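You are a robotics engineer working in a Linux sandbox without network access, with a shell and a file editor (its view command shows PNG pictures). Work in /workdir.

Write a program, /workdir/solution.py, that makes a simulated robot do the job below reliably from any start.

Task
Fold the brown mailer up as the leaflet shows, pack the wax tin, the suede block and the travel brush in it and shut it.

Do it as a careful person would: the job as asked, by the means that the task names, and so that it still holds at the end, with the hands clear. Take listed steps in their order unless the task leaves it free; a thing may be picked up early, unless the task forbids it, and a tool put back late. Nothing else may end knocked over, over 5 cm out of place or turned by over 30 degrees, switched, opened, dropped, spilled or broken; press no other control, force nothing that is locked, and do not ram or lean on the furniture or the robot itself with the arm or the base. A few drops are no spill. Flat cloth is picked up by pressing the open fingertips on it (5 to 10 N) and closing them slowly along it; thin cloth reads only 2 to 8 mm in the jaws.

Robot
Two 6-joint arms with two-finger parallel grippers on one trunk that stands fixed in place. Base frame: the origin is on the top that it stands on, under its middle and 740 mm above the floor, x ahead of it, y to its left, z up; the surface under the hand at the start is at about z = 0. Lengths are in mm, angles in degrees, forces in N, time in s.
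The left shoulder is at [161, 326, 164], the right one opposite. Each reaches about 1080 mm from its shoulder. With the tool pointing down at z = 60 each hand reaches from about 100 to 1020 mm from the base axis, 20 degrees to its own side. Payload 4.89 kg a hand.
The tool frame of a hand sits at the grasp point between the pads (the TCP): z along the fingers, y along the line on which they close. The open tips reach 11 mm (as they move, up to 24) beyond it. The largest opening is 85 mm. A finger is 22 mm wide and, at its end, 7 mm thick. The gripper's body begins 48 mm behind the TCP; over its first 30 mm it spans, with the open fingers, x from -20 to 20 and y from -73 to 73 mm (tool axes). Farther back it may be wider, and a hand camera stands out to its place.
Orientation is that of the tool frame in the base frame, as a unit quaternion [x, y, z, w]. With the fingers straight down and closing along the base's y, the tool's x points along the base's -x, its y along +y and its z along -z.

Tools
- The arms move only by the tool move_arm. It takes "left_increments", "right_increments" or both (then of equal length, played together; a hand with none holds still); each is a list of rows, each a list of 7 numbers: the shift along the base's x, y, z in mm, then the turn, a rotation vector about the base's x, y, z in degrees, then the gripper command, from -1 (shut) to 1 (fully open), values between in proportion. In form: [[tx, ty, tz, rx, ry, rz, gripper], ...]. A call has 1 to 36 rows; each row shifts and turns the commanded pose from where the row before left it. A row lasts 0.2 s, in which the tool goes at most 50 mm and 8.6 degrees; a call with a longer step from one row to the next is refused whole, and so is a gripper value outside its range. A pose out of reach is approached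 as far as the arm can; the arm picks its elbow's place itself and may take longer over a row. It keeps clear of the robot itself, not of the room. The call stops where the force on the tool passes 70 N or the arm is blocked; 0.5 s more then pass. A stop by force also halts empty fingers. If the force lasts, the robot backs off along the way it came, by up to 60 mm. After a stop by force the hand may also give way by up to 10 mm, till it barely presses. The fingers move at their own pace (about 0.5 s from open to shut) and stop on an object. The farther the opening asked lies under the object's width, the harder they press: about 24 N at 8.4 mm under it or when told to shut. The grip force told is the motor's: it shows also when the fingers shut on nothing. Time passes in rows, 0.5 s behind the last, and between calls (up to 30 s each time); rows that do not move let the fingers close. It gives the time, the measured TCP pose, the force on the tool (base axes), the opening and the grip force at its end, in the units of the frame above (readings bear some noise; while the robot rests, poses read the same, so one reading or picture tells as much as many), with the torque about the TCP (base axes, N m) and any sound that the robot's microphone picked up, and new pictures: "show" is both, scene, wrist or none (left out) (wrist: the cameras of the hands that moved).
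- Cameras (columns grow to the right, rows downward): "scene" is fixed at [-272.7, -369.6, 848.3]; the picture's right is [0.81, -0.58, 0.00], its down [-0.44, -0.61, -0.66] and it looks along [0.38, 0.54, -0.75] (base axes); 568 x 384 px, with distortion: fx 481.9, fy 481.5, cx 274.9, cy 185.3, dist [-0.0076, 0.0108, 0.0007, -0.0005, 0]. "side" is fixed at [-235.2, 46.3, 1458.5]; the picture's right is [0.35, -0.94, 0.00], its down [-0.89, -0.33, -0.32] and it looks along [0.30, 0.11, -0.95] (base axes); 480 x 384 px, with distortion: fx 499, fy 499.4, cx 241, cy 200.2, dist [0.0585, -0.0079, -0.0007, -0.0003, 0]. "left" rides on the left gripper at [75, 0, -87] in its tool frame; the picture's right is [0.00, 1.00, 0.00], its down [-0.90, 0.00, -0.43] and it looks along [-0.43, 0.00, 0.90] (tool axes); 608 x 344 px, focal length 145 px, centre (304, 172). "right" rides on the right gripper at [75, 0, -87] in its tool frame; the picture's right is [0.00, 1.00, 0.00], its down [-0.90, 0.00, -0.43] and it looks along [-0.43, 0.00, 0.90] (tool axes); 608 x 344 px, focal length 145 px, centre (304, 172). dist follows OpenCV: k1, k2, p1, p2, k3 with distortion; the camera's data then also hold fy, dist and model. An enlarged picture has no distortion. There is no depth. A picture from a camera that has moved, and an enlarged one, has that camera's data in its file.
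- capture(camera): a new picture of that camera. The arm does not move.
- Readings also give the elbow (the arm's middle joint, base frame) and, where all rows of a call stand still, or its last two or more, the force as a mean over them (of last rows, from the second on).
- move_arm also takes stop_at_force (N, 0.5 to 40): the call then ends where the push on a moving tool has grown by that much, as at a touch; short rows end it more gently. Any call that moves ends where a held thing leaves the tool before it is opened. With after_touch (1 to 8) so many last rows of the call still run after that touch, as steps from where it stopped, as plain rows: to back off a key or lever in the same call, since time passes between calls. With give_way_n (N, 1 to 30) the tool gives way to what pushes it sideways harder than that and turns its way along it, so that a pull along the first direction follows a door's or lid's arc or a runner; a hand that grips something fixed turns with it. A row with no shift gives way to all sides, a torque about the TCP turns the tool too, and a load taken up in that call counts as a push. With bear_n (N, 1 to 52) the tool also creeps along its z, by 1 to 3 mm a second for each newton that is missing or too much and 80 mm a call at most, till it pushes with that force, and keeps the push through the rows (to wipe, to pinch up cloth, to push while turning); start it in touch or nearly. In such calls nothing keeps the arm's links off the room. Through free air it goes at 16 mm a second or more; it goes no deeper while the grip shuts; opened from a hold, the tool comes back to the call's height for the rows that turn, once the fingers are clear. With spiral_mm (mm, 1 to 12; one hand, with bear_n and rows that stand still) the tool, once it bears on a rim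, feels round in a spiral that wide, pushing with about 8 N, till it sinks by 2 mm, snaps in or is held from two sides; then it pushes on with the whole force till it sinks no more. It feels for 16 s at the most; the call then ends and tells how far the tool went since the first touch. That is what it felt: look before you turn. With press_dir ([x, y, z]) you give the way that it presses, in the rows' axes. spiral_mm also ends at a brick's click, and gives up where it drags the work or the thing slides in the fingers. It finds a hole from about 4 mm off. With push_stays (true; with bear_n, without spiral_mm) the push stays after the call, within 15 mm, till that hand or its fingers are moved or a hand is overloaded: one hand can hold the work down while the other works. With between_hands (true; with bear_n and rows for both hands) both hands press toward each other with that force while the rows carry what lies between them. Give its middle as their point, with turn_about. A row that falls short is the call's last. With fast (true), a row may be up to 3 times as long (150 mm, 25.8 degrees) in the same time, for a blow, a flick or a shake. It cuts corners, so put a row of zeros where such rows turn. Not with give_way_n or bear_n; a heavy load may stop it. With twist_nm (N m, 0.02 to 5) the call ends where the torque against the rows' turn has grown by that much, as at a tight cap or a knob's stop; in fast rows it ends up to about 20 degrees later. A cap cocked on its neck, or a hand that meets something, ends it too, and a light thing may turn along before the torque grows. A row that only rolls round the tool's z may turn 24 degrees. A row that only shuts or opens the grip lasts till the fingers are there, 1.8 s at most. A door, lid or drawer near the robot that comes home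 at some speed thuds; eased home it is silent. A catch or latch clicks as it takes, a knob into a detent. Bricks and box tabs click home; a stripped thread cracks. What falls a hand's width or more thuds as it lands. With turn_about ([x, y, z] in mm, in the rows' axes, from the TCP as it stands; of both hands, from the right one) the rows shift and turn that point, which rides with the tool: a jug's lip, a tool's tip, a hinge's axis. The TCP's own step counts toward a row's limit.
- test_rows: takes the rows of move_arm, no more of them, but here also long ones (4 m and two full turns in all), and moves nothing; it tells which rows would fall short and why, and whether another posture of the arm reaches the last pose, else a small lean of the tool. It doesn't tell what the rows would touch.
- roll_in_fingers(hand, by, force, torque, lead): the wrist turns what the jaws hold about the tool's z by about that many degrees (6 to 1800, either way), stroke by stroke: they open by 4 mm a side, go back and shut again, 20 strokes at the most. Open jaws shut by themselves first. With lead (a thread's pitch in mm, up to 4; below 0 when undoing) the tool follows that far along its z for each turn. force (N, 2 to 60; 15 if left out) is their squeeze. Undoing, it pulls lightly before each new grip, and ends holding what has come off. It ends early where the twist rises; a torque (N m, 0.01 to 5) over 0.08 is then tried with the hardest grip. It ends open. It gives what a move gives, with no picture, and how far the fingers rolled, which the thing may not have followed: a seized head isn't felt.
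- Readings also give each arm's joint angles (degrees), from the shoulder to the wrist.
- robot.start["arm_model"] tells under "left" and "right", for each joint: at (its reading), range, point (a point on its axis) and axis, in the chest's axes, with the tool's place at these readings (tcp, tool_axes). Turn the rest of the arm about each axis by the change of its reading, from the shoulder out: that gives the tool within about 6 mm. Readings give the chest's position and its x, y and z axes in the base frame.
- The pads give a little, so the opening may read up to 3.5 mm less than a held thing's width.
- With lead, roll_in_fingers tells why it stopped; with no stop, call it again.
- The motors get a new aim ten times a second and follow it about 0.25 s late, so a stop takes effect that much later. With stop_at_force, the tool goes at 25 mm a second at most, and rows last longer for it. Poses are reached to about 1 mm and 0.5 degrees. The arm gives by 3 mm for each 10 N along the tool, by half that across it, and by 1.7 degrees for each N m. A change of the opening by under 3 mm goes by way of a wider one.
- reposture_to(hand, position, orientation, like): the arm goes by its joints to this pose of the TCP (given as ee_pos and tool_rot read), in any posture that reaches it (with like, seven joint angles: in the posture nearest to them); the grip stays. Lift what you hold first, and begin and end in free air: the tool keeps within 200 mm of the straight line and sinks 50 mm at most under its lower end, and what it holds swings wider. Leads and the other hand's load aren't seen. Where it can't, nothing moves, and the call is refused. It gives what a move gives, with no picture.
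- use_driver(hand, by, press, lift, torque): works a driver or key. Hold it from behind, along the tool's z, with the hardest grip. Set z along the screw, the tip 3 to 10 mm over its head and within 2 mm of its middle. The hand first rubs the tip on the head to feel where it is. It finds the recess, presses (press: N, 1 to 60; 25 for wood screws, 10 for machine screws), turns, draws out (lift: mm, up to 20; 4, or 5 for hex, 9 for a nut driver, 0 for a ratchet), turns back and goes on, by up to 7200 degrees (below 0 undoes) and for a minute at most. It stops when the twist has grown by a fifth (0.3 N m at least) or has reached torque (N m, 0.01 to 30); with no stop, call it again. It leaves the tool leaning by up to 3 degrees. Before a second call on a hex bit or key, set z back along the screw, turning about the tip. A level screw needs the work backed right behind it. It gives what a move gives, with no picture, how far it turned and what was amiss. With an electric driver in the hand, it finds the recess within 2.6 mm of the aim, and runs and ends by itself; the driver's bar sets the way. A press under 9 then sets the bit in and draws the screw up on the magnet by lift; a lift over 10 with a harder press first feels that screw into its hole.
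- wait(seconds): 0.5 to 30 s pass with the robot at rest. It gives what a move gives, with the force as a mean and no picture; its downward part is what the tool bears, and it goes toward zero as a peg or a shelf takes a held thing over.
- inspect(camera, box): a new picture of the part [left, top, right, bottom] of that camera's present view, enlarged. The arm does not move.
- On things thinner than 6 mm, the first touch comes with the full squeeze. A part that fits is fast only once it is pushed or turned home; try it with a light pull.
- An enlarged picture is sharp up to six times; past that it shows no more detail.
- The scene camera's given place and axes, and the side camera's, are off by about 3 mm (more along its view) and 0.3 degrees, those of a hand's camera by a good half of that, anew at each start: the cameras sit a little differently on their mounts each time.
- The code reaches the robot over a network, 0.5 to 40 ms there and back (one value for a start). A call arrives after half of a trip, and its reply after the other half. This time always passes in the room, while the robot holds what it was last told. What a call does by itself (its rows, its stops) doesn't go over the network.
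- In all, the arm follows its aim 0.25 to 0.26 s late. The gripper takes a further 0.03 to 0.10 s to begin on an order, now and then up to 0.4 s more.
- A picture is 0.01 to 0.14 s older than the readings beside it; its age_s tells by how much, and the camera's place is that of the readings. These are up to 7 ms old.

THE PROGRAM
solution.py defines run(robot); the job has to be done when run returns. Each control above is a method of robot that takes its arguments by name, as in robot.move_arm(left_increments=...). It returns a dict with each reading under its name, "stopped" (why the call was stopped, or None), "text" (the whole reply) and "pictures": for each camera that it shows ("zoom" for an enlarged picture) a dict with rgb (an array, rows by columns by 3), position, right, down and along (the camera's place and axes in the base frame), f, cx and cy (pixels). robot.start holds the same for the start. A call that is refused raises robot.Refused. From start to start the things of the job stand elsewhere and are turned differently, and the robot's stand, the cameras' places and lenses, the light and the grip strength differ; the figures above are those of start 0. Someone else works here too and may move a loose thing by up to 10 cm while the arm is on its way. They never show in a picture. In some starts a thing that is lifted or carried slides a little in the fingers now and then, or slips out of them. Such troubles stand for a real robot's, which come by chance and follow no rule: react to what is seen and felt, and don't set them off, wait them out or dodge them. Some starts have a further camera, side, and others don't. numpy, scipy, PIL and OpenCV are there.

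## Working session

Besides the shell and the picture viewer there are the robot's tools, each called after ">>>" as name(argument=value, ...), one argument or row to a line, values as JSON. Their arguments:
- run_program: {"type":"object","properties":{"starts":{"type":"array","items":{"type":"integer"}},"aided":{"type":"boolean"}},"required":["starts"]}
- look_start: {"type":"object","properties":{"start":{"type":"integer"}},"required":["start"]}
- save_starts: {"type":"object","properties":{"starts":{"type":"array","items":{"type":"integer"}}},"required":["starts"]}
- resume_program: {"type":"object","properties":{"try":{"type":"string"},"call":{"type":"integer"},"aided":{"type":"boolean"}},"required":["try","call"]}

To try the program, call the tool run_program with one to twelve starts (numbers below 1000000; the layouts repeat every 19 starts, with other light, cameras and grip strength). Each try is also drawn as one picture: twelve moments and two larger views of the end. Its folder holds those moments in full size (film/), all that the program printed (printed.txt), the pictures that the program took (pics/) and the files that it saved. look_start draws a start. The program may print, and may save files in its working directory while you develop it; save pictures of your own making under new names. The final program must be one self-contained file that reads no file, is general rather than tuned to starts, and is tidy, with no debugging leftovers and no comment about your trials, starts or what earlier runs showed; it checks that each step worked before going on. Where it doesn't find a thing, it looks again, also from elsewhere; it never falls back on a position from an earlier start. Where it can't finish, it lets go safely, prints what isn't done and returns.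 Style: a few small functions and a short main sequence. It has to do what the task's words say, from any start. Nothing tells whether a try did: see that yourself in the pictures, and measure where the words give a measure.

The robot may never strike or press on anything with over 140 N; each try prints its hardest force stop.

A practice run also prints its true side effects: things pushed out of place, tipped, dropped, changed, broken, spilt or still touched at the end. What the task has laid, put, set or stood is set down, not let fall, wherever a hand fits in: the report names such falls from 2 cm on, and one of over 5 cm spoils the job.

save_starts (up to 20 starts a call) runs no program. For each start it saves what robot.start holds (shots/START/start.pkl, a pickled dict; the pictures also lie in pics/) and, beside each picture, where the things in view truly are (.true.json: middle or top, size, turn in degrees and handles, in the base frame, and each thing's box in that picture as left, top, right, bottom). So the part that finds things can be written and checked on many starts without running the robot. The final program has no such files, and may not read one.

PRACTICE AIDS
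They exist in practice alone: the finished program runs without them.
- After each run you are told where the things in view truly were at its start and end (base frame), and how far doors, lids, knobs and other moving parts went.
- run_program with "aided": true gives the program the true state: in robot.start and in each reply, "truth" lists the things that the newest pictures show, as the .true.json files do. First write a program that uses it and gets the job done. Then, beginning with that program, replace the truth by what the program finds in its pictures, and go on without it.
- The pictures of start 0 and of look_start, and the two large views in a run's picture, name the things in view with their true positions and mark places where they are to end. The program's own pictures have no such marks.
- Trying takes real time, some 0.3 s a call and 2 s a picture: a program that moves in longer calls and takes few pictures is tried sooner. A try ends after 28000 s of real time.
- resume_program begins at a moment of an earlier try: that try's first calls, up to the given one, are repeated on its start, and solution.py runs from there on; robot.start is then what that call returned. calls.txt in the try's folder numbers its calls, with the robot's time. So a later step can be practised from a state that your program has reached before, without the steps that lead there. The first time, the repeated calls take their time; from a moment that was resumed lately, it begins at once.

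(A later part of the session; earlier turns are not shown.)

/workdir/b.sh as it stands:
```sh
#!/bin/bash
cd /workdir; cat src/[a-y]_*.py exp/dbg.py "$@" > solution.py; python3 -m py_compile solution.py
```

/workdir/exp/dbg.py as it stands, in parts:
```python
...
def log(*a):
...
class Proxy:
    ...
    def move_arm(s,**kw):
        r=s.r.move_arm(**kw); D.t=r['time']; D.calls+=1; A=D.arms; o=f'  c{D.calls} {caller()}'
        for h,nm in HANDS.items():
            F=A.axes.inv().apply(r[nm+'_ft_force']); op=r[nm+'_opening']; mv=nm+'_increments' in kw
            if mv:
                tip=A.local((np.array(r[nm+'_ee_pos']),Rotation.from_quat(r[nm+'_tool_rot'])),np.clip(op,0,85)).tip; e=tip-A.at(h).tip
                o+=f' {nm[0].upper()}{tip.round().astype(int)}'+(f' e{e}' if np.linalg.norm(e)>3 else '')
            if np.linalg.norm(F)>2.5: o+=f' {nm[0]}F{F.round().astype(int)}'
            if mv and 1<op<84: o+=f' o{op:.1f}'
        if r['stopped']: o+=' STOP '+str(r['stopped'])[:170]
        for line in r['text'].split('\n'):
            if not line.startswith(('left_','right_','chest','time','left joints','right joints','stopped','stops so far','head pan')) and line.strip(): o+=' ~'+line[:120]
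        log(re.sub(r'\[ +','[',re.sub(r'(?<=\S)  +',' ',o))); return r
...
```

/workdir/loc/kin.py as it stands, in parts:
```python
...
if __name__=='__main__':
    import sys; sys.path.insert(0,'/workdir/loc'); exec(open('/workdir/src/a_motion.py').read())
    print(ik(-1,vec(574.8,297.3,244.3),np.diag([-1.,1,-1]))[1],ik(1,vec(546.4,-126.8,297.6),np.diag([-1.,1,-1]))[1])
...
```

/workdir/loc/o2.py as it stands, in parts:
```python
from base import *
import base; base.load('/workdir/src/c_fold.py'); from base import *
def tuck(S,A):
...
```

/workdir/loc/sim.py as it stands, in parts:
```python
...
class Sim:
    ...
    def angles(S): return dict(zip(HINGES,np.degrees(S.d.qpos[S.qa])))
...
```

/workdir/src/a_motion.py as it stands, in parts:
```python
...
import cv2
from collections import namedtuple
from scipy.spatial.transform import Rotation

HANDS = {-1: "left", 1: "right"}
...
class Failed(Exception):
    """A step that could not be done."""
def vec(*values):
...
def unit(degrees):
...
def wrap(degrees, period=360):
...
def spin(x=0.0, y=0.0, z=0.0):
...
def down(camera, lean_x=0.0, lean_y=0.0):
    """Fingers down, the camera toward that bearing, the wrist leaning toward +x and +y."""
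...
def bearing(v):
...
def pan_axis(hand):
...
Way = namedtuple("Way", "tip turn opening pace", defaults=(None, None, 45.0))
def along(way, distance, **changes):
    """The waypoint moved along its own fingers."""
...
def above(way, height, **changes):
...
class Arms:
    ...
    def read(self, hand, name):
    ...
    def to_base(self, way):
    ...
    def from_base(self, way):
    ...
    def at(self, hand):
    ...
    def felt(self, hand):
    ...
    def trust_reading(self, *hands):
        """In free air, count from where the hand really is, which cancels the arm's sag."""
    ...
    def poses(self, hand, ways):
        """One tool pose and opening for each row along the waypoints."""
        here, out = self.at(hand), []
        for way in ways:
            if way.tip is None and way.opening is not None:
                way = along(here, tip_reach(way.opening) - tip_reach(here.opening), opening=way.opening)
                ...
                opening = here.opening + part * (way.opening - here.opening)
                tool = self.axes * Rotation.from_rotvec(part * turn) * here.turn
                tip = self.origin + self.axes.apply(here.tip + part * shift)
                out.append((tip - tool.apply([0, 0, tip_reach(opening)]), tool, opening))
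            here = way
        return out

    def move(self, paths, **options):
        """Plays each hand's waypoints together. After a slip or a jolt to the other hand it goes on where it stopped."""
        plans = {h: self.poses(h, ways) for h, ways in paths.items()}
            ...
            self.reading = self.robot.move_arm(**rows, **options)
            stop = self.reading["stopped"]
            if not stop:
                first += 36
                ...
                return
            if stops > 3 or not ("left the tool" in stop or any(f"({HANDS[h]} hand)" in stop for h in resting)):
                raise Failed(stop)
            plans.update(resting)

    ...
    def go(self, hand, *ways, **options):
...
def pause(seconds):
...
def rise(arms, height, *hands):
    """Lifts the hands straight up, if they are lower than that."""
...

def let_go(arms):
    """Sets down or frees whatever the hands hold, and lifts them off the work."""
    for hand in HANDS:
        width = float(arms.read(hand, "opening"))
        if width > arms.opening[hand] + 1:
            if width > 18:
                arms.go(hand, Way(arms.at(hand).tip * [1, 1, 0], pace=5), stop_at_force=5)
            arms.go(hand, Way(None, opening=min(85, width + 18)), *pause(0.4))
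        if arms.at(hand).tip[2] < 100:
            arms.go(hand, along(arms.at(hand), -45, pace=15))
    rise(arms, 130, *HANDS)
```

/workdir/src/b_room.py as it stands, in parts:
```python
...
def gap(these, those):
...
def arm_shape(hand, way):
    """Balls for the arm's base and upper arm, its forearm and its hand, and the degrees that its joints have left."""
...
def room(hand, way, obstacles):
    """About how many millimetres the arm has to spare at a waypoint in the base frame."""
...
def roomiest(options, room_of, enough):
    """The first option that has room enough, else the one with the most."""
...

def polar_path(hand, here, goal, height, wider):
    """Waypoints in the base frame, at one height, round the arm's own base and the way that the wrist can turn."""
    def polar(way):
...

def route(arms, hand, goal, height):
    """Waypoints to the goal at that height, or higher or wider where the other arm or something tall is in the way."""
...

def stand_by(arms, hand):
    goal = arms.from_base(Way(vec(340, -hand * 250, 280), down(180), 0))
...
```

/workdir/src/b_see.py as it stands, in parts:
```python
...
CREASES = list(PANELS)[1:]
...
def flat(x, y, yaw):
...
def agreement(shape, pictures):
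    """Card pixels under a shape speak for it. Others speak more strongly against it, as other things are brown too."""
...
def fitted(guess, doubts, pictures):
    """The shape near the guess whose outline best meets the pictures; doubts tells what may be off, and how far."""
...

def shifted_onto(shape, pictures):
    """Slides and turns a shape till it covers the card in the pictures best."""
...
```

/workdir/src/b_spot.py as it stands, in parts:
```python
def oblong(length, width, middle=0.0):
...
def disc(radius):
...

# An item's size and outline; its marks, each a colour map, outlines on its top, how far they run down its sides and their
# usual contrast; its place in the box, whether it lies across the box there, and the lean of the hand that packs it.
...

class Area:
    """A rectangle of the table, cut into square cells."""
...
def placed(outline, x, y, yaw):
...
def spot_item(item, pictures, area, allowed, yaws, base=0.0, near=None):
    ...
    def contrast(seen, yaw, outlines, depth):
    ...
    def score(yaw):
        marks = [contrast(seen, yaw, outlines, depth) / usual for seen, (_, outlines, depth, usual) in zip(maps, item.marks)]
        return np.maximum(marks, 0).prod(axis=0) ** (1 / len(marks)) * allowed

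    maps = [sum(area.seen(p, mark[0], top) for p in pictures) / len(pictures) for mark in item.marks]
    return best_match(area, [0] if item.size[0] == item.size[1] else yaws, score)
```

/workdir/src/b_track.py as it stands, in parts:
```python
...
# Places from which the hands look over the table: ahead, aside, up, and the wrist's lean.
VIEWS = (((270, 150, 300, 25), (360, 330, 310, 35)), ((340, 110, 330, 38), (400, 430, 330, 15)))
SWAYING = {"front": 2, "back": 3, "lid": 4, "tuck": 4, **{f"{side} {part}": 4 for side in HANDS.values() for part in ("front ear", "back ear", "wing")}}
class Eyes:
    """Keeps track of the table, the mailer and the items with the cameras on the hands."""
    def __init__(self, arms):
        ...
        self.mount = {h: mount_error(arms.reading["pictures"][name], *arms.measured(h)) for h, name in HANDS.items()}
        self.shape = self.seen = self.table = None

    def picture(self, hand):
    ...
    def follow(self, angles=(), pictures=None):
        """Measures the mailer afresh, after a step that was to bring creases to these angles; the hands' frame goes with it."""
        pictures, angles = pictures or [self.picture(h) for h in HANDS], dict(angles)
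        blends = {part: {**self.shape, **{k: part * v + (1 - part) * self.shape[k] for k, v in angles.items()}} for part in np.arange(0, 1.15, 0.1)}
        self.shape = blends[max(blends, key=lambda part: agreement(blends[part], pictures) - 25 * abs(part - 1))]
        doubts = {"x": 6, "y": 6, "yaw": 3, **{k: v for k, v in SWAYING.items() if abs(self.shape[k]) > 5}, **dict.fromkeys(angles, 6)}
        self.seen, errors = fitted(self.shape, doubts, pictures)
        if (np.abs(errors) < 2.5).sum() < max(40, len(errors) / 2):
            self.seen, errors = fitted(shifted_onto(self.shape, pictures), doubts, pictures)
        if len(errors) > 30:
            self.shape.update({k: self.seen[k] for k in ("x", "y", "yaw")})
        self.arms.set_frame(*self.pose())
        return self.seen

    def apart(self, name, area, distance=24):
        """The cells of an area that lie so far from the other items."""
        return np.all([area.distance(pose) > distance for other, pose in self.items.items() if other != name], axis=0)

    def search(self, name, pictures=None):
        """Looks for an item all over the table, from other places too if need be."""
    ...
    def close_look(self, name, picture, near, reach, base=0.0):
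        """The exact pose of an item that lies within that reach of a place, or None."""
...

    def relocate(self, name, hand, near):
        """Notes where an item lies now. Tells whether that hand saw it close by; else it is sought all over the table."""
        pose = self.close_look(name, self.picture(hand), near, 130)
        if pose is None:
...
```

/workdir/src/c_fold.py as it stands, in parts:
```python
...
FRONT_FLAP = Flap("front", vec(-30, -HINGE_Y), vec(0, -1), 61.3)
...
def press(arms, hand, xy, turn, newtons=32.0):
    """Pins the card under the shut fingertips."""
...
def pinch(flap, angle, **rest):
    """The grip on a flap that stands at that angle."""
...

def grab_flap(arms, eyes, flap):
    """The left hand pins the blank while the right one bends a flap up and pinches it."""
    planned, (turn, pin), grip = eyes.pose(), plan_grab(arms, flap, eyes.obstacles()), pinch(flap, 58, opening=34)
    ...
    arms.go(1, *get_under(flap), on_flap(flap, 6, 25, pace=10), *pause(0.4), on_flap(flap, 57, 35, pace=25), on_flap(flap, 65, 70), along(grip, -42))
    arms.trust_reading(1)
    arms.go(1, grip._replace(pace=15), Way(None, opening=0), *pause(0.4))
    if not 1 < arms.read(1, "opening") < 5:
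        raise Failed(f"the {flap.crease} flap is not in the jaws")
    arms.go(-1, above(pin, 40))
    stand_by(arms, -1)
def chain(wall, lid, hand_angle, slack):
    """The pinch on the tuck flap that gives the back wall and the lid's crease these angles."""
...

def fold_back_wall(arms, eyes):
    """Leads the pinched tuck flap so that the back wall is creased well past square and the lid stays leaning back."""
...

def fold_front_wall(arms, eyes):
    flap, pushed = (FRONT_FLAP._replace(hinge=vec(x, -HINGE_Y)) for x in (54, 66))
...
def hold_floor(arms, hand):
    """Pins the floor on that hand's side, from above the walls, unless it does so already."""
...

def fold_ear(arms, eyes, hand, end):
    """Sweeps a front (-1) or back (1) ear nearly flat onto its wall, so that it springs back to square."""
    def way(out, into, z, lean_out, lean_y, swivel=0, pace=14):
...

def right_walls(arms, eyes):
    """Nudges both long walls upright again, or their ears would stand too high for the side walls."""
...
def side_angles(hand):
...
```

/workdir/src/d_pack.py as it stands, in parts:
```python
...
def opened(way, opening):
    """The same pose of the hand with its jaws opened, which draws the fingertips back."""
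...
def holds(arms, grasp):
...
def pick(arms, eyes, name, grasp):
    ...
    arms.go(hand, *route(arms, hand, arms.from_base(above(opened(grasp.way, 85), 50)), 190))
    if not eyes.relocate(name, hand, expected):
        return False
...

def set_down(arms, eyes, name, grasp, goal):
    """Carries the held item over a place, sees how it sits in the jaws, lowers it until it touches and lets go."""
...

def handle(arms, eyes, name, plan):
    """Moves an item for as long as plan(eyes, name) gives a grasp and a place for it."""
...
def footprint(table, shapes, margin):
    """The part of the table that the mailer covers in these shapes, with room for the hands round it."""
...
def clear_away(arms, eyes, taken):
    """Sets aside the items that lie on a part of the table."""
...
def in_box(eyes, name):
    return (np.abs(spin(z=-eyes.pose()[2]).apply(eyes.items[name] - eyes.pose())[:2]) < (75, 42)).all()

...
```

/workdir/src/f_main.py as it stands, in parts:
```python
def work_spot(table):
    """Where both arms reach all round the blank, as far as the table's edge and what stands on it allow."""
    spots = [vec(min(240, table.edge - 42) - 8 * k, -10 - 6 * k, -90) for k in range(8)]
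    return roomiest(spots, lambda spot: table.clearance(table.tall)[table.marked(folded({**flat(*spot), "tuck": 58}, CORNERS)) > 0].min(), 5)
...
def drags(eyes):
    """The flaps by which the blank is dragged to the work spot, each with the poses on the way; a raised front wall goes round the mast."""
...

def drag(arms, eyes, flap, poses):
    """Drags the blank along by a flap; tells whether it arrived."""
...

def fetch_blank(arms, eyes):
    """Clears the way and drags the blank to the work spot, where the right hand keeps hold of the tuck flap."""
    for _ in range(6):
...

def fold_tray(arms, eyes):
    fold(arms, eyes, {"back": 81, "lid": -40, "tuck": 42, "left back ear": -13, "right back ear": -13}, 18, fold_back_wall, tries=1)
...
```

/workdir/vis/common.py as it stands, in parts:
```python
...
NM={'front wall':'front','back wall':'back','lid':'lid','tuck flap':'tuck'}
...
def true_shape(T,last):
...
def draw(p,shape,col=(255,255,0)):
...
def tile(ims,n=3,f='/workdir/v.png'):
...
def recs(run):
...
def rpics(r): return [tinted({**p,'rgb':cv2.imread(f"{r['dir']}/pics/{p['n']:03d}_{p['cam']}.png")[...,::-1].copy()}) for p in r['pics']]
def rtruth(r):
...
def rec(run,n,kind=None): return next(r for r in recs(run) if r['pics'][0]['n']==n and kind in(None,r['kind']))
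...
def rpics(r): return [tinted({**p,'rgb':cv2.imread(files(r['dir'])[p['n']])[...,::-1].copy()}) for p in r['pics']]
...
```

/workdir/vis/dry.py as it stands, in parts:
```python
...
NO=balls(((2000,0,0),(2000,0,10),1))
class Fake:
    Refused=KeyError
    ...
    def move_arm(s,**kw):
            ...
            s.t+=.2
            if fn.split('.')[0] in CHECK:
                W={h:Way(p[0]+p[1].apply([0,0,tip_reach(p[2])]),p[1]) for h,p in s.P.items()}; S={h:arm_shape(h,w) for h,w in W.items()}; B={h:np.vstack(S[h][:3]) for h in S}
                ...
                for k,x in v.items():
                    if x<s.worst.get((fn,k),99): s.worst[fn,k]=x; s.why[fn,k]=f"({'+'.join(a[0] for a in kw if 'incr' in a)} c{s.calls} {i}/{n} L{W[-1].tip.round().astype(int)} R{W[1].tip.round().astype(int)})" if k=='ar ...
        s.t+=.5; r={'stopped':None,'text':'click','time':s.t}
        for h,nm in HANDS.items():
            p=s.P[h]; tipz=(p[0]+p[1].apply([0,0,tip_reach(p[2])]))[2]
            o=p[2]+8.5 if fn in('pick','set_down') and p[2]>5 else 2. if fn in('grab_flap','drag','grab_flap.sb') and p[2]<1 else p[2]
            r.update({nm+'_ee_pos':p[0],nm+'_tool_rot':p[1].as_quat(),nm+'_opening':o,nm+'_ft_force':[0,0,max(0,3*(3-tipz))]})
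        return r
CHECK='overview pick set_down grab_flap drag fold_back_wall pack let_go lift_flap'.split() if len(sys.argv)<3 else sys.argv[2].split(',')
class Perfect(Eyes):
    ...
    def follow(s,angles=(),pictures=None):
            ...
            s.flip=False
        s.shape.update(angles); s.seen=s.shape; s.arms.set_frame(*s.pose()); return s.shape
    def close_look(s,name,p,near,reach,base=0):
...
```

```bash
cd /workdir && python3 - <<'EOF'
def edit(f,*pairs):
    s=open('src/'+f).read()
    for a,b in pairs:
        if isinstance(a,tuple):
            i=s.index(a[0]); j=s.index(a[1],i) if a[1] else len(s); s=s[:i]+b+s[j:]
        else:
            assert s.count(a)==1,(f,a,s.count(a)); s=s.replace(a,b)
    open('src/'+f,'w').write(s)
import inspect; open('ed.py','w').write('''def edit(f,*pairs):
    s=open('/workdir/src/'+f).read()
    for a,b in pairs:
        if isinstance(a,tuple):
            i=s.index(a[0]); j=s.index(a[1],i) if a[1] else len(s); s=s[:i]+b+s[j:]
        else:
            assert s.count(a)==1,(f,a,s.count(a)); s=s.replace(a,b)
    open('/workdir/src/'+f,'w').write(s)
''')
edit('a_motion.py',
('''                tool = self.axes * Rotation.from_rotvec(part * turn) * here.turn
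                tip = self.origin + self.axes.apply(here.tip + part * shift)
''','''                tip, tool, *_ = eased(hand, self.to_base(Way(here.tip + part * shift, Rotation.from_rotvec(part * turn) * here.turn)))
'''),
('''Plays each hand's waypoints together. After a slip or a jolt to the other hand it goes on where it stopped.''','''Plays each hand's waypoints together. Where something slips from the fingers it goes on; the caller checks its grip.'''),
('''            stop = self.reading["stopped"]
''','''            stop = self.reading["stopped"] or "out of reach" * ("out of reach" in self.reading["text"])
'''),
('''            if stops > 3 or not ("left the tool" in stop or any(f"({HANDS[h]} hand)" in stop for h in resting)):
''','''            if stops > 3 or "left the tool" not in stop:
'''),
(('def let_go',None),'''def let_go(arms):
    """Sets down or frees whatever the hands hold, and lifts them off the work."""
    for hand in HANDS:
        width = float(arms.read(hand, "opening"))
        with suppress(Failed):
            if width > arms.opening[hand] + 1:
                if width > 18:
                    arms.go(hand, Way(arms.at(hand).tip * [1, 1, 0], pace=5), stop_at_force=5)
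                arms.go(hand, Way(None, opening=min(85, width + 18)), *pause(0.4))
            if arms.at(hand).tip[2] < 100:
                arms.go(hand, along(arms.at(hand), -45, pace=15))
    for hand in HANDS:
        with suppress(Failed):
            rise(arms, 130, hand)
'''),
('from collections import namedtuple\n','from collections import namedtuple\nfrom contextlib import suppress\n'))
edit('b_room.py',
('''def polar_path''','''def eased(hand, way):
    """The waypoint in the base frame, its wrist leaning outward a little if the arm would otherwise meet its own shoulder."""
    def spare(way):
        near, _, far, _ = arm_shape(hand, way)
        return gap(near, far) - 45

    axis = unit(bearing((way.tip - way.turn.apply([0, 0, 266]))[:2] - pan_axis(hand)) + 90)
    return roomiest((way._replace(turn=spin(*lean * axis) * way.turn) for lean in range(13)), spare, 2)


def polar_path'''),
(('def route','def stand_by'),'''def route(arms, hand, goal, height, things=()):
    """Waypoints to the goal at that height, or higher or wider where the other arm, the leaflet or those things are in the way."""
    def room_on(ways):
        return min(gap(np.array([(*way.tip, 40) for way in ways]), obstacles), *(room(hand, way, obstacles) for way in ways))

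    here, obstacles = arms.at(hand), np.vstack([*arm_shape(-hand, arms.to_base(arms.at(-hand)))[:3], *arms.standing, *things])
    path = roomiest((polar_path(hand, arms.to_base(here), arms.to_base(goal), height + higher, wider)
                     for higher in (0, 50, 110, 180) for wider in (0, 50, -50, 100, -100)), room_on, 10)
    return [Way(vec(*here.tip[:2], max(path[0].tip[2], here.tip[2]))), *map(arms.from_base, path), goal]


'''))
edit('b_see.py',
('def shifted_onto','''def bent_onto(shape, before, angles, pictures):
    """Bends creases that were to get these angles till the shape covers the card best; the angles have the benefit of the doubt."""
    def score(shape):
        return agreement(shape, pictures) - 2 * sum(abs(shape[k] - angles[k]) for k in angles)

    shape = max(({**shape, **{k: before[k] + part * (angles[k] - before[k]) for k in angles}} for part in np.linspace(0, 1, 5)), key=score)
    for k, angle in angles.items():
        shape = max(({**shape, k: value} for value in {shape[k], *np.linspace(before[k], angle, 7), 0, angle / 3}), key=score)
    return shape


def shifted_onto'''))
edit('b_spot.py',
('''        marks = [contrast(seen, yaw, outlines, depth) / usual for seen, (_, outlines, depth, usual) in zip(maps, item.marks)]''',
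'''        marks = [(contrast(seen, yaw, outlines, depth) - stray) / usual for seen, (_, outlines, depth, stray, usual) in zip(maps, item.marks)]'''),
(("# An item's size",'class Area'),'''# A mark on an item: its colour map, its outlines on the top, how far it runs down the sides,
# the contrast that other things reach too, and by how much the mark usually exceeds that.
Mark = namedtuple("Mark", "colour outlines depth stray usual")
# An item, with its place in the box, whether it lies across the box there, and the lean of the hand that packs it.
Item = namedtuple("Item", "size outline marks place across lean")
BLOCK_ENDS = [oblong(13, 27, x) for x in (-22.5, 22.5)]
ITEMS = {
    "wax tin": Item((52, 52, 17), disc(26), [Mark("red", [disc(26)], 8, 0, 0.25), Mark("light", [disc(20)], 0, 0, 0.6)], (19, -14), False, 0),
    "suede block": Item((58, 27, 16), oblong(58, 27), [Mark("blue", [oblong(32, 27)], 16, 0, 0.4), Mark("light", BLOCK_ENDS, 0, 0, 0.3)], (16, 29), False, -10),
    "travel brush": Item((80, 28, 22), oblong(80, 28), [Mark("orange", [oblong(80, 28)], 14, 0.18, 0.45)], (-33, 1.5), True, 0),
}


'''),
('area.seen(p, mark[0], top)','area.seen(p, mark.colour, top)'))
edit('b_track.py',
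('(400, 430, 330, 15)))','(400, 430, 330, 15)), ((210, 135, 260, 0),))'),
('self.shape = self.seen = self.table = None','self.shape = self.table = None'),
(('        blends = {','    def apart'),'''        doubts = {"x": 6, "y": 6, "yaw": 3, **{k: v for k, v in SWAYING.items() if abs(self.shape[k]) > 5}, **dict.fromkeys(angles, 6)}
        shape = self.shape
        for _ in range(2):
            shape, errors = fitted(bent_onto(shape, self.shape, angles, pictures), doubts, pictures)
            if (np.abs(errors) < 2.5).sum() < max(30, len(errors) / 2):
                shape, errors = fitted(shifted_onto(shape, pictures), doubts, pictures)
        if len(errors) > 20:
            self.shape.update({k: shape[k] for k in ("x", "y", "yaw", *angles)})
        self.arms.set_frame(*self.pose())
        return self.shape

'''),
('''    def relocate(self, name, hand, near):
        """Notes where an item lies now. Tells whether that hand saw it close by; else it is sought all over the table."""
        pose = self.close_look(name, self.picture(hand), near, 130)''','''    def relocate(self, name, picture, near):
        """Notes where an item lies now. Tells whether the picture showed it close by; else it is sought all over the table."""
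        pose = self.close_look(name, picture, near, 130)'''))
edit('d_pack.py',
('eyes.relocate(name, hand, expected)','eyes.relocate(name, eyes.picture(hand), expected)'),
(('def set_down','def handle'),'''def look_down(eyes, hand):
    """Measures the mailer afresh, and gives that hand's picture."""
    pictures = [eyes.picture(h) for h in (hand, -hand)]
    eyes.follow(pictures=pictures)
    return pictures[0]


def set_down(arms, eyes, name, grasp, goal):
    """Carries the held item low over a place, sees how it sits in the jaws, lowers it until it touches and lets go."""
    hand, ground, free = grasp.hand, goal.tip[2] - grasp.way.tip[2], grasp.width + 7
    arms.go(hand, *route(arms, hand, above(goal, 80), 80, eyes.obstacles(name)))
    if not holds(arms, grasp):
        eyes.search(name)
        return
    tip = arms.to_base(arms.felt(hand)).tip
    held = eyes.close_look(name, look_down(eyes, hand), tip, 25, ground + 80)
    if held is not None and np.linalg.norm((held - tip)[:2]) > 6:
        goal = goal._replace(tip=goal.tip - arms.axes.inv().apply([*(held - tip)[:2], 0]))
    arms.trust_reading(hand)
    arms.go(hand, above(goal, 78))
    arms.go(hand, above(goal, -7, pace=4.5), stop_at_force=4)
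    if arms.at(hand).tip[2] > goal.tip[2] + 30:
        arms.go(hand, above(goal, 80))
        raise Failed(f"something is in the way of the {name}")
    arms.go(hand, Way(None, opening=free), *pause(0.4), above(opened(goal, free), 75, pace=25))
    eyes.relocate(name, look_down(eyes, hand), arms.to_base(goal).tip)


'''),
('< (75, 42)).all()','< (86, 52)).all()'))
edit('c_fold.py',
('def grab_flap(arms, eyes, flap):\n    """The left hand pins the blank while the right one bends a flap up and pinches it."""','''def check_pinch(arms):
    if not 1 < arms.read(1, "opening") < 4:
        raise Failed("the flap is not in the jaws")


def close_on(arms, grip):
    arms.trust_reading(1)
    arms.go(1, grip._replace(pace=15), Way(None, opening=0), *pause(0.4))
    check_pinch(arms)


def grab_flap(arms, eyes, flap):
    """The left hand pins the blank while the right one bends a flap up and pinches it."""'''),
('''    arms.trust_reading(1)
    arms.go(1, grip._replace(pace=15), Way(None, opening=0), *pause(0.4))
    if not 1 < arms.read(1, "opening") < 5:
        raise Failed(f"the {flap.crease} flap is not in the jaws")
''','''    close_on(arms, grip)
    eyes.shape[flap.crease] = 58
'''),
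(('def fold_back_wall','def fold_front_wall'),'''def chain_angles(shape):
    return shape["back"], shape["lid"], np.clip(shape["back"] + shape["lid"] + shape["tuck"], 58, 110), 0


def grab_raised_tuck(arms, eyes):
    """Pinches the tuck flap where a creased back wall holds it up."""
    stand_by(arms, -1)
    arms.go(1, *route(arms, 1, along(chain(*chain_angles(eyes.shape)), -55, opening=70), 260))
    eyes.follow({k: eyes.shape[k] for k in ("back", "lid", "tuck")})
    close_on(arms, chain(*chain_angles(eyes.shape))._replace(opening=70))


def fold_back_wall(arms, eyes):
    """Leads the pinched tuck flap so that the back wall is creased well past square and the lid stays leaning back."""
    legs = ([(25, 0, 65, 4), (60, 0, 85, 5), (100, 0, 115, 5.5)], [(60, 0, 78, 3), (20, 0, 56, 2)],
            [(55, -50, 58, 0), (110, -70, 75, 0), (153, -80, 90, 0)], [(153, -80, 90, 0)] * 2 + [(90, -40, 90, 0)])
    fetch_blank(arms, eyes)
    turn, last = down(-90, -17, -15), chain_angles(eyes.shape)
    arms.go(-1, *route(arms, -1, Way(vec(0, -24, 50), turn, 0), 200))
    eyes.follow()
    press(arms, -1, (0, -24), turn, 38)
    for leg in legs:
        check_pinch(arms)
        arms.go(1, *(chain(*angles) for a, b in zip([last, *leg], leg) for angles in np.linspace(a, b, 5)[1:]), *pause(0.4))
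        last = leg[-1]
    arms.go(1, Way(None, opening=40), along(arms.at(1), -45, opening=40))
    arms.go(-1, Way(vec(0, -24, 20)))


'''),
('def fold_ear(arms, eyes, hand, end):','def sweep_ear(arms, hand, end):'),
('def right_walls','''def fold_ears(arms, eyes, hand):
    """Sweeps in the ears on that hand's side, and then pins the floor there, from where its camera sees them."""
    for end, wall, leaning in ((-1, "front", 78), (1, "back", 69)):
        ear = f"{HANDS[hand]} {wall} ear"
        if eyes.shape[ear] < 70:
            sweep_ear(arms, hand, end)
            eyes.shape[ear] = 90
            eyes.follow({wall: leaning})
    hold_floor(arms, hand)


def right_walls'''))
edit('f_main.py',
('vec(min(240, table.edge - 42) - 8 * k, -10 - 6 * k, -90) for k in range(8)','vec(min(240, table.edge - 42) - 6 * k, -16 - 3 * k, -90) for k in range(8)'),
(('def drag(','def run'),'''def drag(arms, eyes, poses):
    """Drags the blank through these poses by the pinched flap."""
    grip = arms.at(1)
    for pose in poses:
        arms.go(1, arms.from_base(Way(vec(*placed(grip.tip[None], *pose)[0], grip.tip[2]), spin(z=pose[2]) * grip.turn, pace=20)))
        eyes.shape.update(zip(("x", "y", "yaw"), pose))
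        check_pinch(arms)
    eyes.follow()


def turn_blank(arms, eyes, poses):
    """Drags the blank round by its front wall, and lets that spring back between the open jaws."""
    grab_flap(arms, eyes, FRONT_FLAP)
    arms.go(1, pinch(FRONT_FLAP, 90, pace=6))
    eyes.shape["front"] = 90
    drag(arms, eyes, poses)
    arms.go(1, Way(None, opening=85), *pause(0.4), along(arms.at(1), -60, opening=85))
    eyes.follow({"front": 48})


def fetch_blank(arms, eyes):
    """Clears the way and drags the blank to the work spot, where the right hand keeps hold of the tuck flap."""
    for _ in range(6):
        ways = drags(eyes)
        clear_away(arms, eyes, footprint(eyes.table, [flat(*pose) for _, poses in ways for pose in poses], 35))
        flap, poses = ways[0]
        try:
            if flap is FRONT_FLAP:
                turn_blank(arms, eyes, poses[1:])
                continue
            grab_raised_tuck(arms, eyes) if eyes.shape["back"] > 6 else grab_flap(arms, eyes, flap)
            drag(arms, eyes, poses[1:])
            if np.abs(wrap(eyes.pose() - poses[-1])).max() < 8:
                return
        except Failed:
            pass
        let_go(arms)
        eyes.follow({flap.crease: eyes.shape[flap.crease] / 2})
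    raise Failed("the blank could not be brought to the work spot")


def fold(arms, eyes, step, *where, to, within, also=(), tries=3):
    """Repeats a step until the creases are seen at the angles that it is to give them; others also move with it."""
    for _ in range(tries):
        try:
            step(arms, eyes, *where)
        except Failed:
            let_go(arms)
        seen = eyes.follow({**to, **dict(also)})
        wrong = [f"the {k} crease stands at {seen[k]:.0f} instead of {to[k]} degrees" for k in to if abs(seen[k] - to[k]) > within]
        if not wrong:
            return
    raise Failed(", ".join(wrong))


def both(part, angle):
    return {f"{side} {part}": angle for side in HANDS.values()}


def fold_tray(arms, eyes):
    fold(arms, eyes, fold_back_wall, to={"back": 81, "lid": -38}, within=14, also={"tuck": 40, **both("back ear", -12)}, tries=4)
    fold(arms, eyes, fold_front_wall, to={"front": 88}, within=14, also=both("front ear", -15))
    for hand in (1, -1):
        fold(arms, eyes, fold_ears, hand, to={f"{HANDS[hand]} {wall} ear": 90 for wall in ("front", "back")}, within=20)
    fold(arms, eyes, right_walls, to={"back": 82, "front": 89}, within=8, also={"lid": -36})
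    for hand in (1, -1):
        fold(arms, eyes, fold_side, hand, to=side_angles(hand), within=14)


def close_box(arms, eyes):
    for hand in (1, -1):
        fold(arms, eyes, fold_wing, hand, to={f"{HANDS[hand]} wing": 92}, within=25, also={"lid": -9, "back": 85, "tuck": 38})
    fold(arms, eyes, swing_lid, to={"lid": 37}, within=14, also={"tuck": 45, "back": 88})
    fold(arms, eyes, crease_tuck, to={"tuck": 59}, within=9)
    fold(arms, eyes, shut_lid, to={"lid": 90}, within=8, also={"tuck": 90, "back": 90}, tries=4)
    fold(arms, eyes, square_up, to={"lid": 90}, within=8, tries=1)


'''),
('        fetch_blank(arms, eyes)\n        fold_tray','        fold_tray'))
EOF
cd vis && cat > t5.py <<'EOF'
from common import *
import common
from multiprocessing import Pool
exec(os.environ.get('X',''),vars(common))
class FA:
    def set_frame(s,*a): pass
def one(r):
    E=Eyes.__new__(Eyes); E.arms=FA(); E.shape=dict(r['tb']); t=time.time(); s=E.follow(r['angles'],rpics(r)); t=time.time()-t; ts=r['ts']
    e=vec(*spin(z=-s['yaw']).apply([s['x']-ts['x'],s['y']-ts['y'],0])[:2],wrap(s['yaw']-ts['yaw'])); bad=[f'{k}={s[k]:.0f}({ts[k]:.0f})' for k in r['angles'] if abs(s[k]-ts[k])>6 and k in r['known']]
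    return e,t,f"{r['dir'].split('/')[-1][:3]}_{r['dir'].split('start')[-1]}:{r['pics'][0]['n']} {e} "+' '.join(bad) if bad or np.abs(e*[1,1,2]).max()>3.5 else ''
if __name__=='__main__':
    R=[]
    for run in sorted(glob.glob('/workdir/runs/'+sys.argv[1])):
        last=None
        for r in recs(run.split('/')[-1]):
            if r['kind']!='follow': continue
            T=rtruth(r); r['ts']=ts=true_shape(T,{**(last or r['seen']),**{k:r['seen'][k] for k in('x','y','yaw')},**r['angles']}); r['known']=[NM[n[13:]] for n,t in T.items() if 'now' in t]
            r['tb']={**{k:(r['before'][k] if abs(r['before'][k]-ts[k])<9 else ts[k]) if k not in r['angles'] else (last or r['before'])[k] for k in CREASES},**{k:r['before'][k] for k in('x','y','yaw')}}; last=ts; R.append(r)
    out=Pool(2).map(one,R); e=np.array([o[0] for o in out]); print(len(e),'mean',e.mean(0),'sd',e.std(0),'t',np.mean([o[1] for o in out]).round(2)); print(*(o[2] for o in out if o[2]),sep='\n')
EOF
python3 t5.py '033*'
```

```text
90 mean [-0.1 -1.2 -0.1] sd [1.1 4.5 0.4] t 0.55
033_14:49 [  1.  -42.2   1. ] front=92(47)
033_14:60 [-0.8 -1.6 -0. ] tuck=-6(0)
033_14:89 [ 1.7 -0.2 -0.4] tuck=44(38)
033_3:98 [ 0.3 -3.9  1. ] front=85(76)
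033_3:126 [-0.4 -2.   0.1] left front ear=0(94)
033_3:177 [-0.9 -3.5 -1.3] 
033_3:199 [-1.1 -4.5  0.3] 
033_7:86 [ 0.4 -0.4 -0.1] back=38(27) tuck=49(62) left back ear=-10(0) right back ear=-11(0)
033_8:103 [-0.5  0.   0. ] front=85(91) left front ear=-19(-26)
033_8:111 [ 1.2  0.3 -0.1] right front ear=-6(29)
033_8:115 [ 1.5  0.4 -0.1] right front ear=-1(29)
033_8:119 [ 1.3  0.5 -0.1] right front ear=-1(29)
```

```bash
cd /workdir/vis && python3 - <<'EOF'
from common import *
r=rec('033_start14',49); ps=rpics(r); ts=true_shape(rtruth(r),r['seen']); b=r['before']; ang=r['angles']
sh=lambda s:f"{s['x']:.0f} {s['y']:.0f} {s['yaw']:.0f} f{s['front']:.0f} a{agreement(s,ps):.0f}"
print('true',sh(ts),'before',sh(b)); d={'x':6,'y':6,'yaw':3,'front':6}; s=b
for _ in range(2):
    s=bent_onto(s,b,ang,ps); print('bent',sh(s)); s0=s; s,e=fitted(s,d,ps); print('fit',sh(s),(abs(e)<2.5).sum(),len(e)); s=shifted_onto(s,ps); print('shift',sh(s),'| from pre',sh(shifted_onto(s0,ps))); s,e=fitted(s,d,ps); print('fit',sh(s),(abs(e)<2.5).sum(),len(e))
tile([draw(p,ts) for p in ps],2)
EOF
```

```text
true 189 73 209 f47 a39386 before 174 99 210 f90 a22943
bent 174 99 210 f83 a23500
fit 168 108 211 f86 a17277 83 148
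shift 190 72 209 f86 a34341 | from pre 188 76 208 f83 a34376
fit 189 73 209 f86 a34531 213 251
bent 189 73 209 f48 a39236
fit 190 73 209 f45 a39416 242 316
shift 190 73 209 f45 a39416 | from pre 189 73 209 f48 a39236
fit 190 72 209 f45 a39410 239 317
```

View /workdir/v.png

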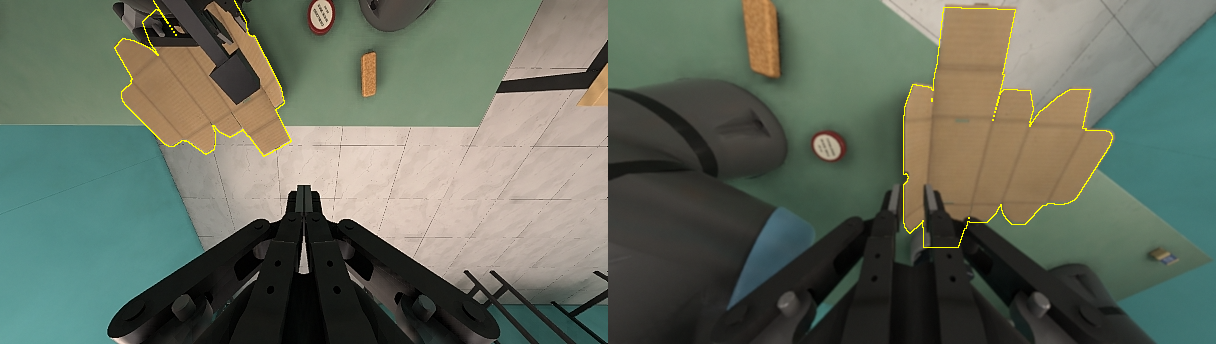

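```bash
cd /workdir && python3 - <<'EOF'
from ed import edit
edit('b_track.py',(('        shape = self.shape\n','        if len(errors)'),'''        shape = bent_onto(self.shape, self.shape, angles, pictures)
        moved = shifted_onto(shape, pictures)
        if agreement(moved, pictures) > 1.1 * agreement(shape, pictures):
            shape = shifted_onto(bent_onto(moved, self.shape, angles, pictures), pictures)
        shape, errors = fitted(shape, doubts, pictures)
'''))
edit('b_see.py',('- 2 * sum(abs','- 3 * sum(abs'))
EOF
cd vis; python3 t5.py '033*'; sed -i "s/self.seen=s.shape; //; s/s.seen=s.shape; //; s/o=p\[2\]+8.5 if fn in('pick','set_down') and p\[2\]>5 else 2. if fn in('grab_flap','drag','grab_flap.sb') and p\[2\]<1/o=p[2]+8.5 if fn in('pick','set_down') and p[2]>5 else 2. if fn in('grab_flap','drag','grab_flap.sb','close_on','fold_back_wall','turn_blank') and p[2]<1/; s/s.shape.update(angles); s.arms/s.shape.update(angles); s.arms/" dry.py; python3 - <<'EOF'
s=open('dry.py').read()
s=s.replace("        s.t+=.5; r={","        s.t+=.5; r={").replace("'overview pick set_down grab_flap drag fold_back_wall pack let_go lift_flap'.split()","None").replace("if fn.split('.')[0] in CHECK:","if not CHECK or fn.split('.')[0] in CHECK:")
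s=s.replace("if x<s.worst.get((fn,k),99)","if x<s.worst.get((fn,k),99) and not(k=='arms' and fn in TUNED)").replace("class Fake:","TUNED='fold_front_wall hold_floor sweep_ear right_walls lift_side roll_side catch_edge grip_side fold_wing swing_lid back_up crease_tuck tuck_in shut_lid square_up'.split()\nclass Fake:").replace("if v<3)","if v<0)")
open('dry.py','w').write(s)
EOF
time python3 dry.py all | sed -E 's/\([^)]*\)//g; s/(tin|block|brush)-?[0-9]+\/[0-9]{2}( |>[-0-9,]+ )//g'
```

```text
90 mean [-0.1 -0.8 -0.1] sd [1.  1.1 0.4] t 0.65
033_14:60 [-0.7 -1.7 -0. ] tuck=-7(0)
033_14:89 [ 1.7 -0.2 -0.4] tuck=44(38)
033_3:98 [ 0.3 -3.8  1. ] front=85(76)
033_3:177 [-0.8 -3.8 -1.4] 
033_3:199 [-1.1 -4.3  0.3] 
033_7:86 [ 0.4 -0.4 -0.1] back=38(27) lid=-6(0) tuck=51(62) left back ear=-10(0) right back ear=-12(0)
033_8:103 [-0.5  0.1  0. ] front=85(91) left front ear=-19(-26)
033_8:111 [ 0.9  0.3 -0.1] right front ear=-6(29)
033_8:115 [ 1.1  0.4 -0. ] right front ear=-0(29)
033_8:119 [ 1.2  0.5 -0.1] right front ear=-0(29)
0 t500 c9  ! 
1 t514 c11  ! 
2 t504 c11  ! 
3 t511 c9  ! 
4 t508 c11  ! 
5 t496 c8  ! 
6 t508 c10  ! 
7 t530 c12  ! fold_wing:lleaf=-9
8 t493 c7  ! 
9 t526 c10 block-32/8>220,200  ! fold_wing:lleaf=-3
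10 t511 c9  ! 
11 t602 c9  ! 
12 t528 c13  ! 
13 t513 c7  ! 
14 t590 c7  ! 
15 t606 c10  ! 
16 t679 c12 brush-20/5>220,440  ! grab_flap:lmast=-2 grab_flap:arms=-18
17 t483 c10  ! sweep_ear:lleaf=-4
18 t511 c7 block20/0>240,180  ! 
real	1m34.634s
user	2m48.170s
sys	0m5.539s
```

```bash
cd /workdir && sed -i "s/line\[:120\]/line[:170]/" exp/dbg.py && cat > lg.sh <<'EOF'
#!/bin/bash
# lg.sh RUN [grep pattern] [width]
cat /workdir/runs/$1*/log.txt | sed -E 's/ \(the readings.*//; s/; the commanded pose.*//; s/: the force on the tool changed by as much as was asked/ touch/; s/STOP stopped in/STOP/' | grep -E "${2:-^[0-9]+ [A-Z]|STOP|~}" | cut -c1-${3:-170}
EOF
./b.sh
```

```text
(no output)
```

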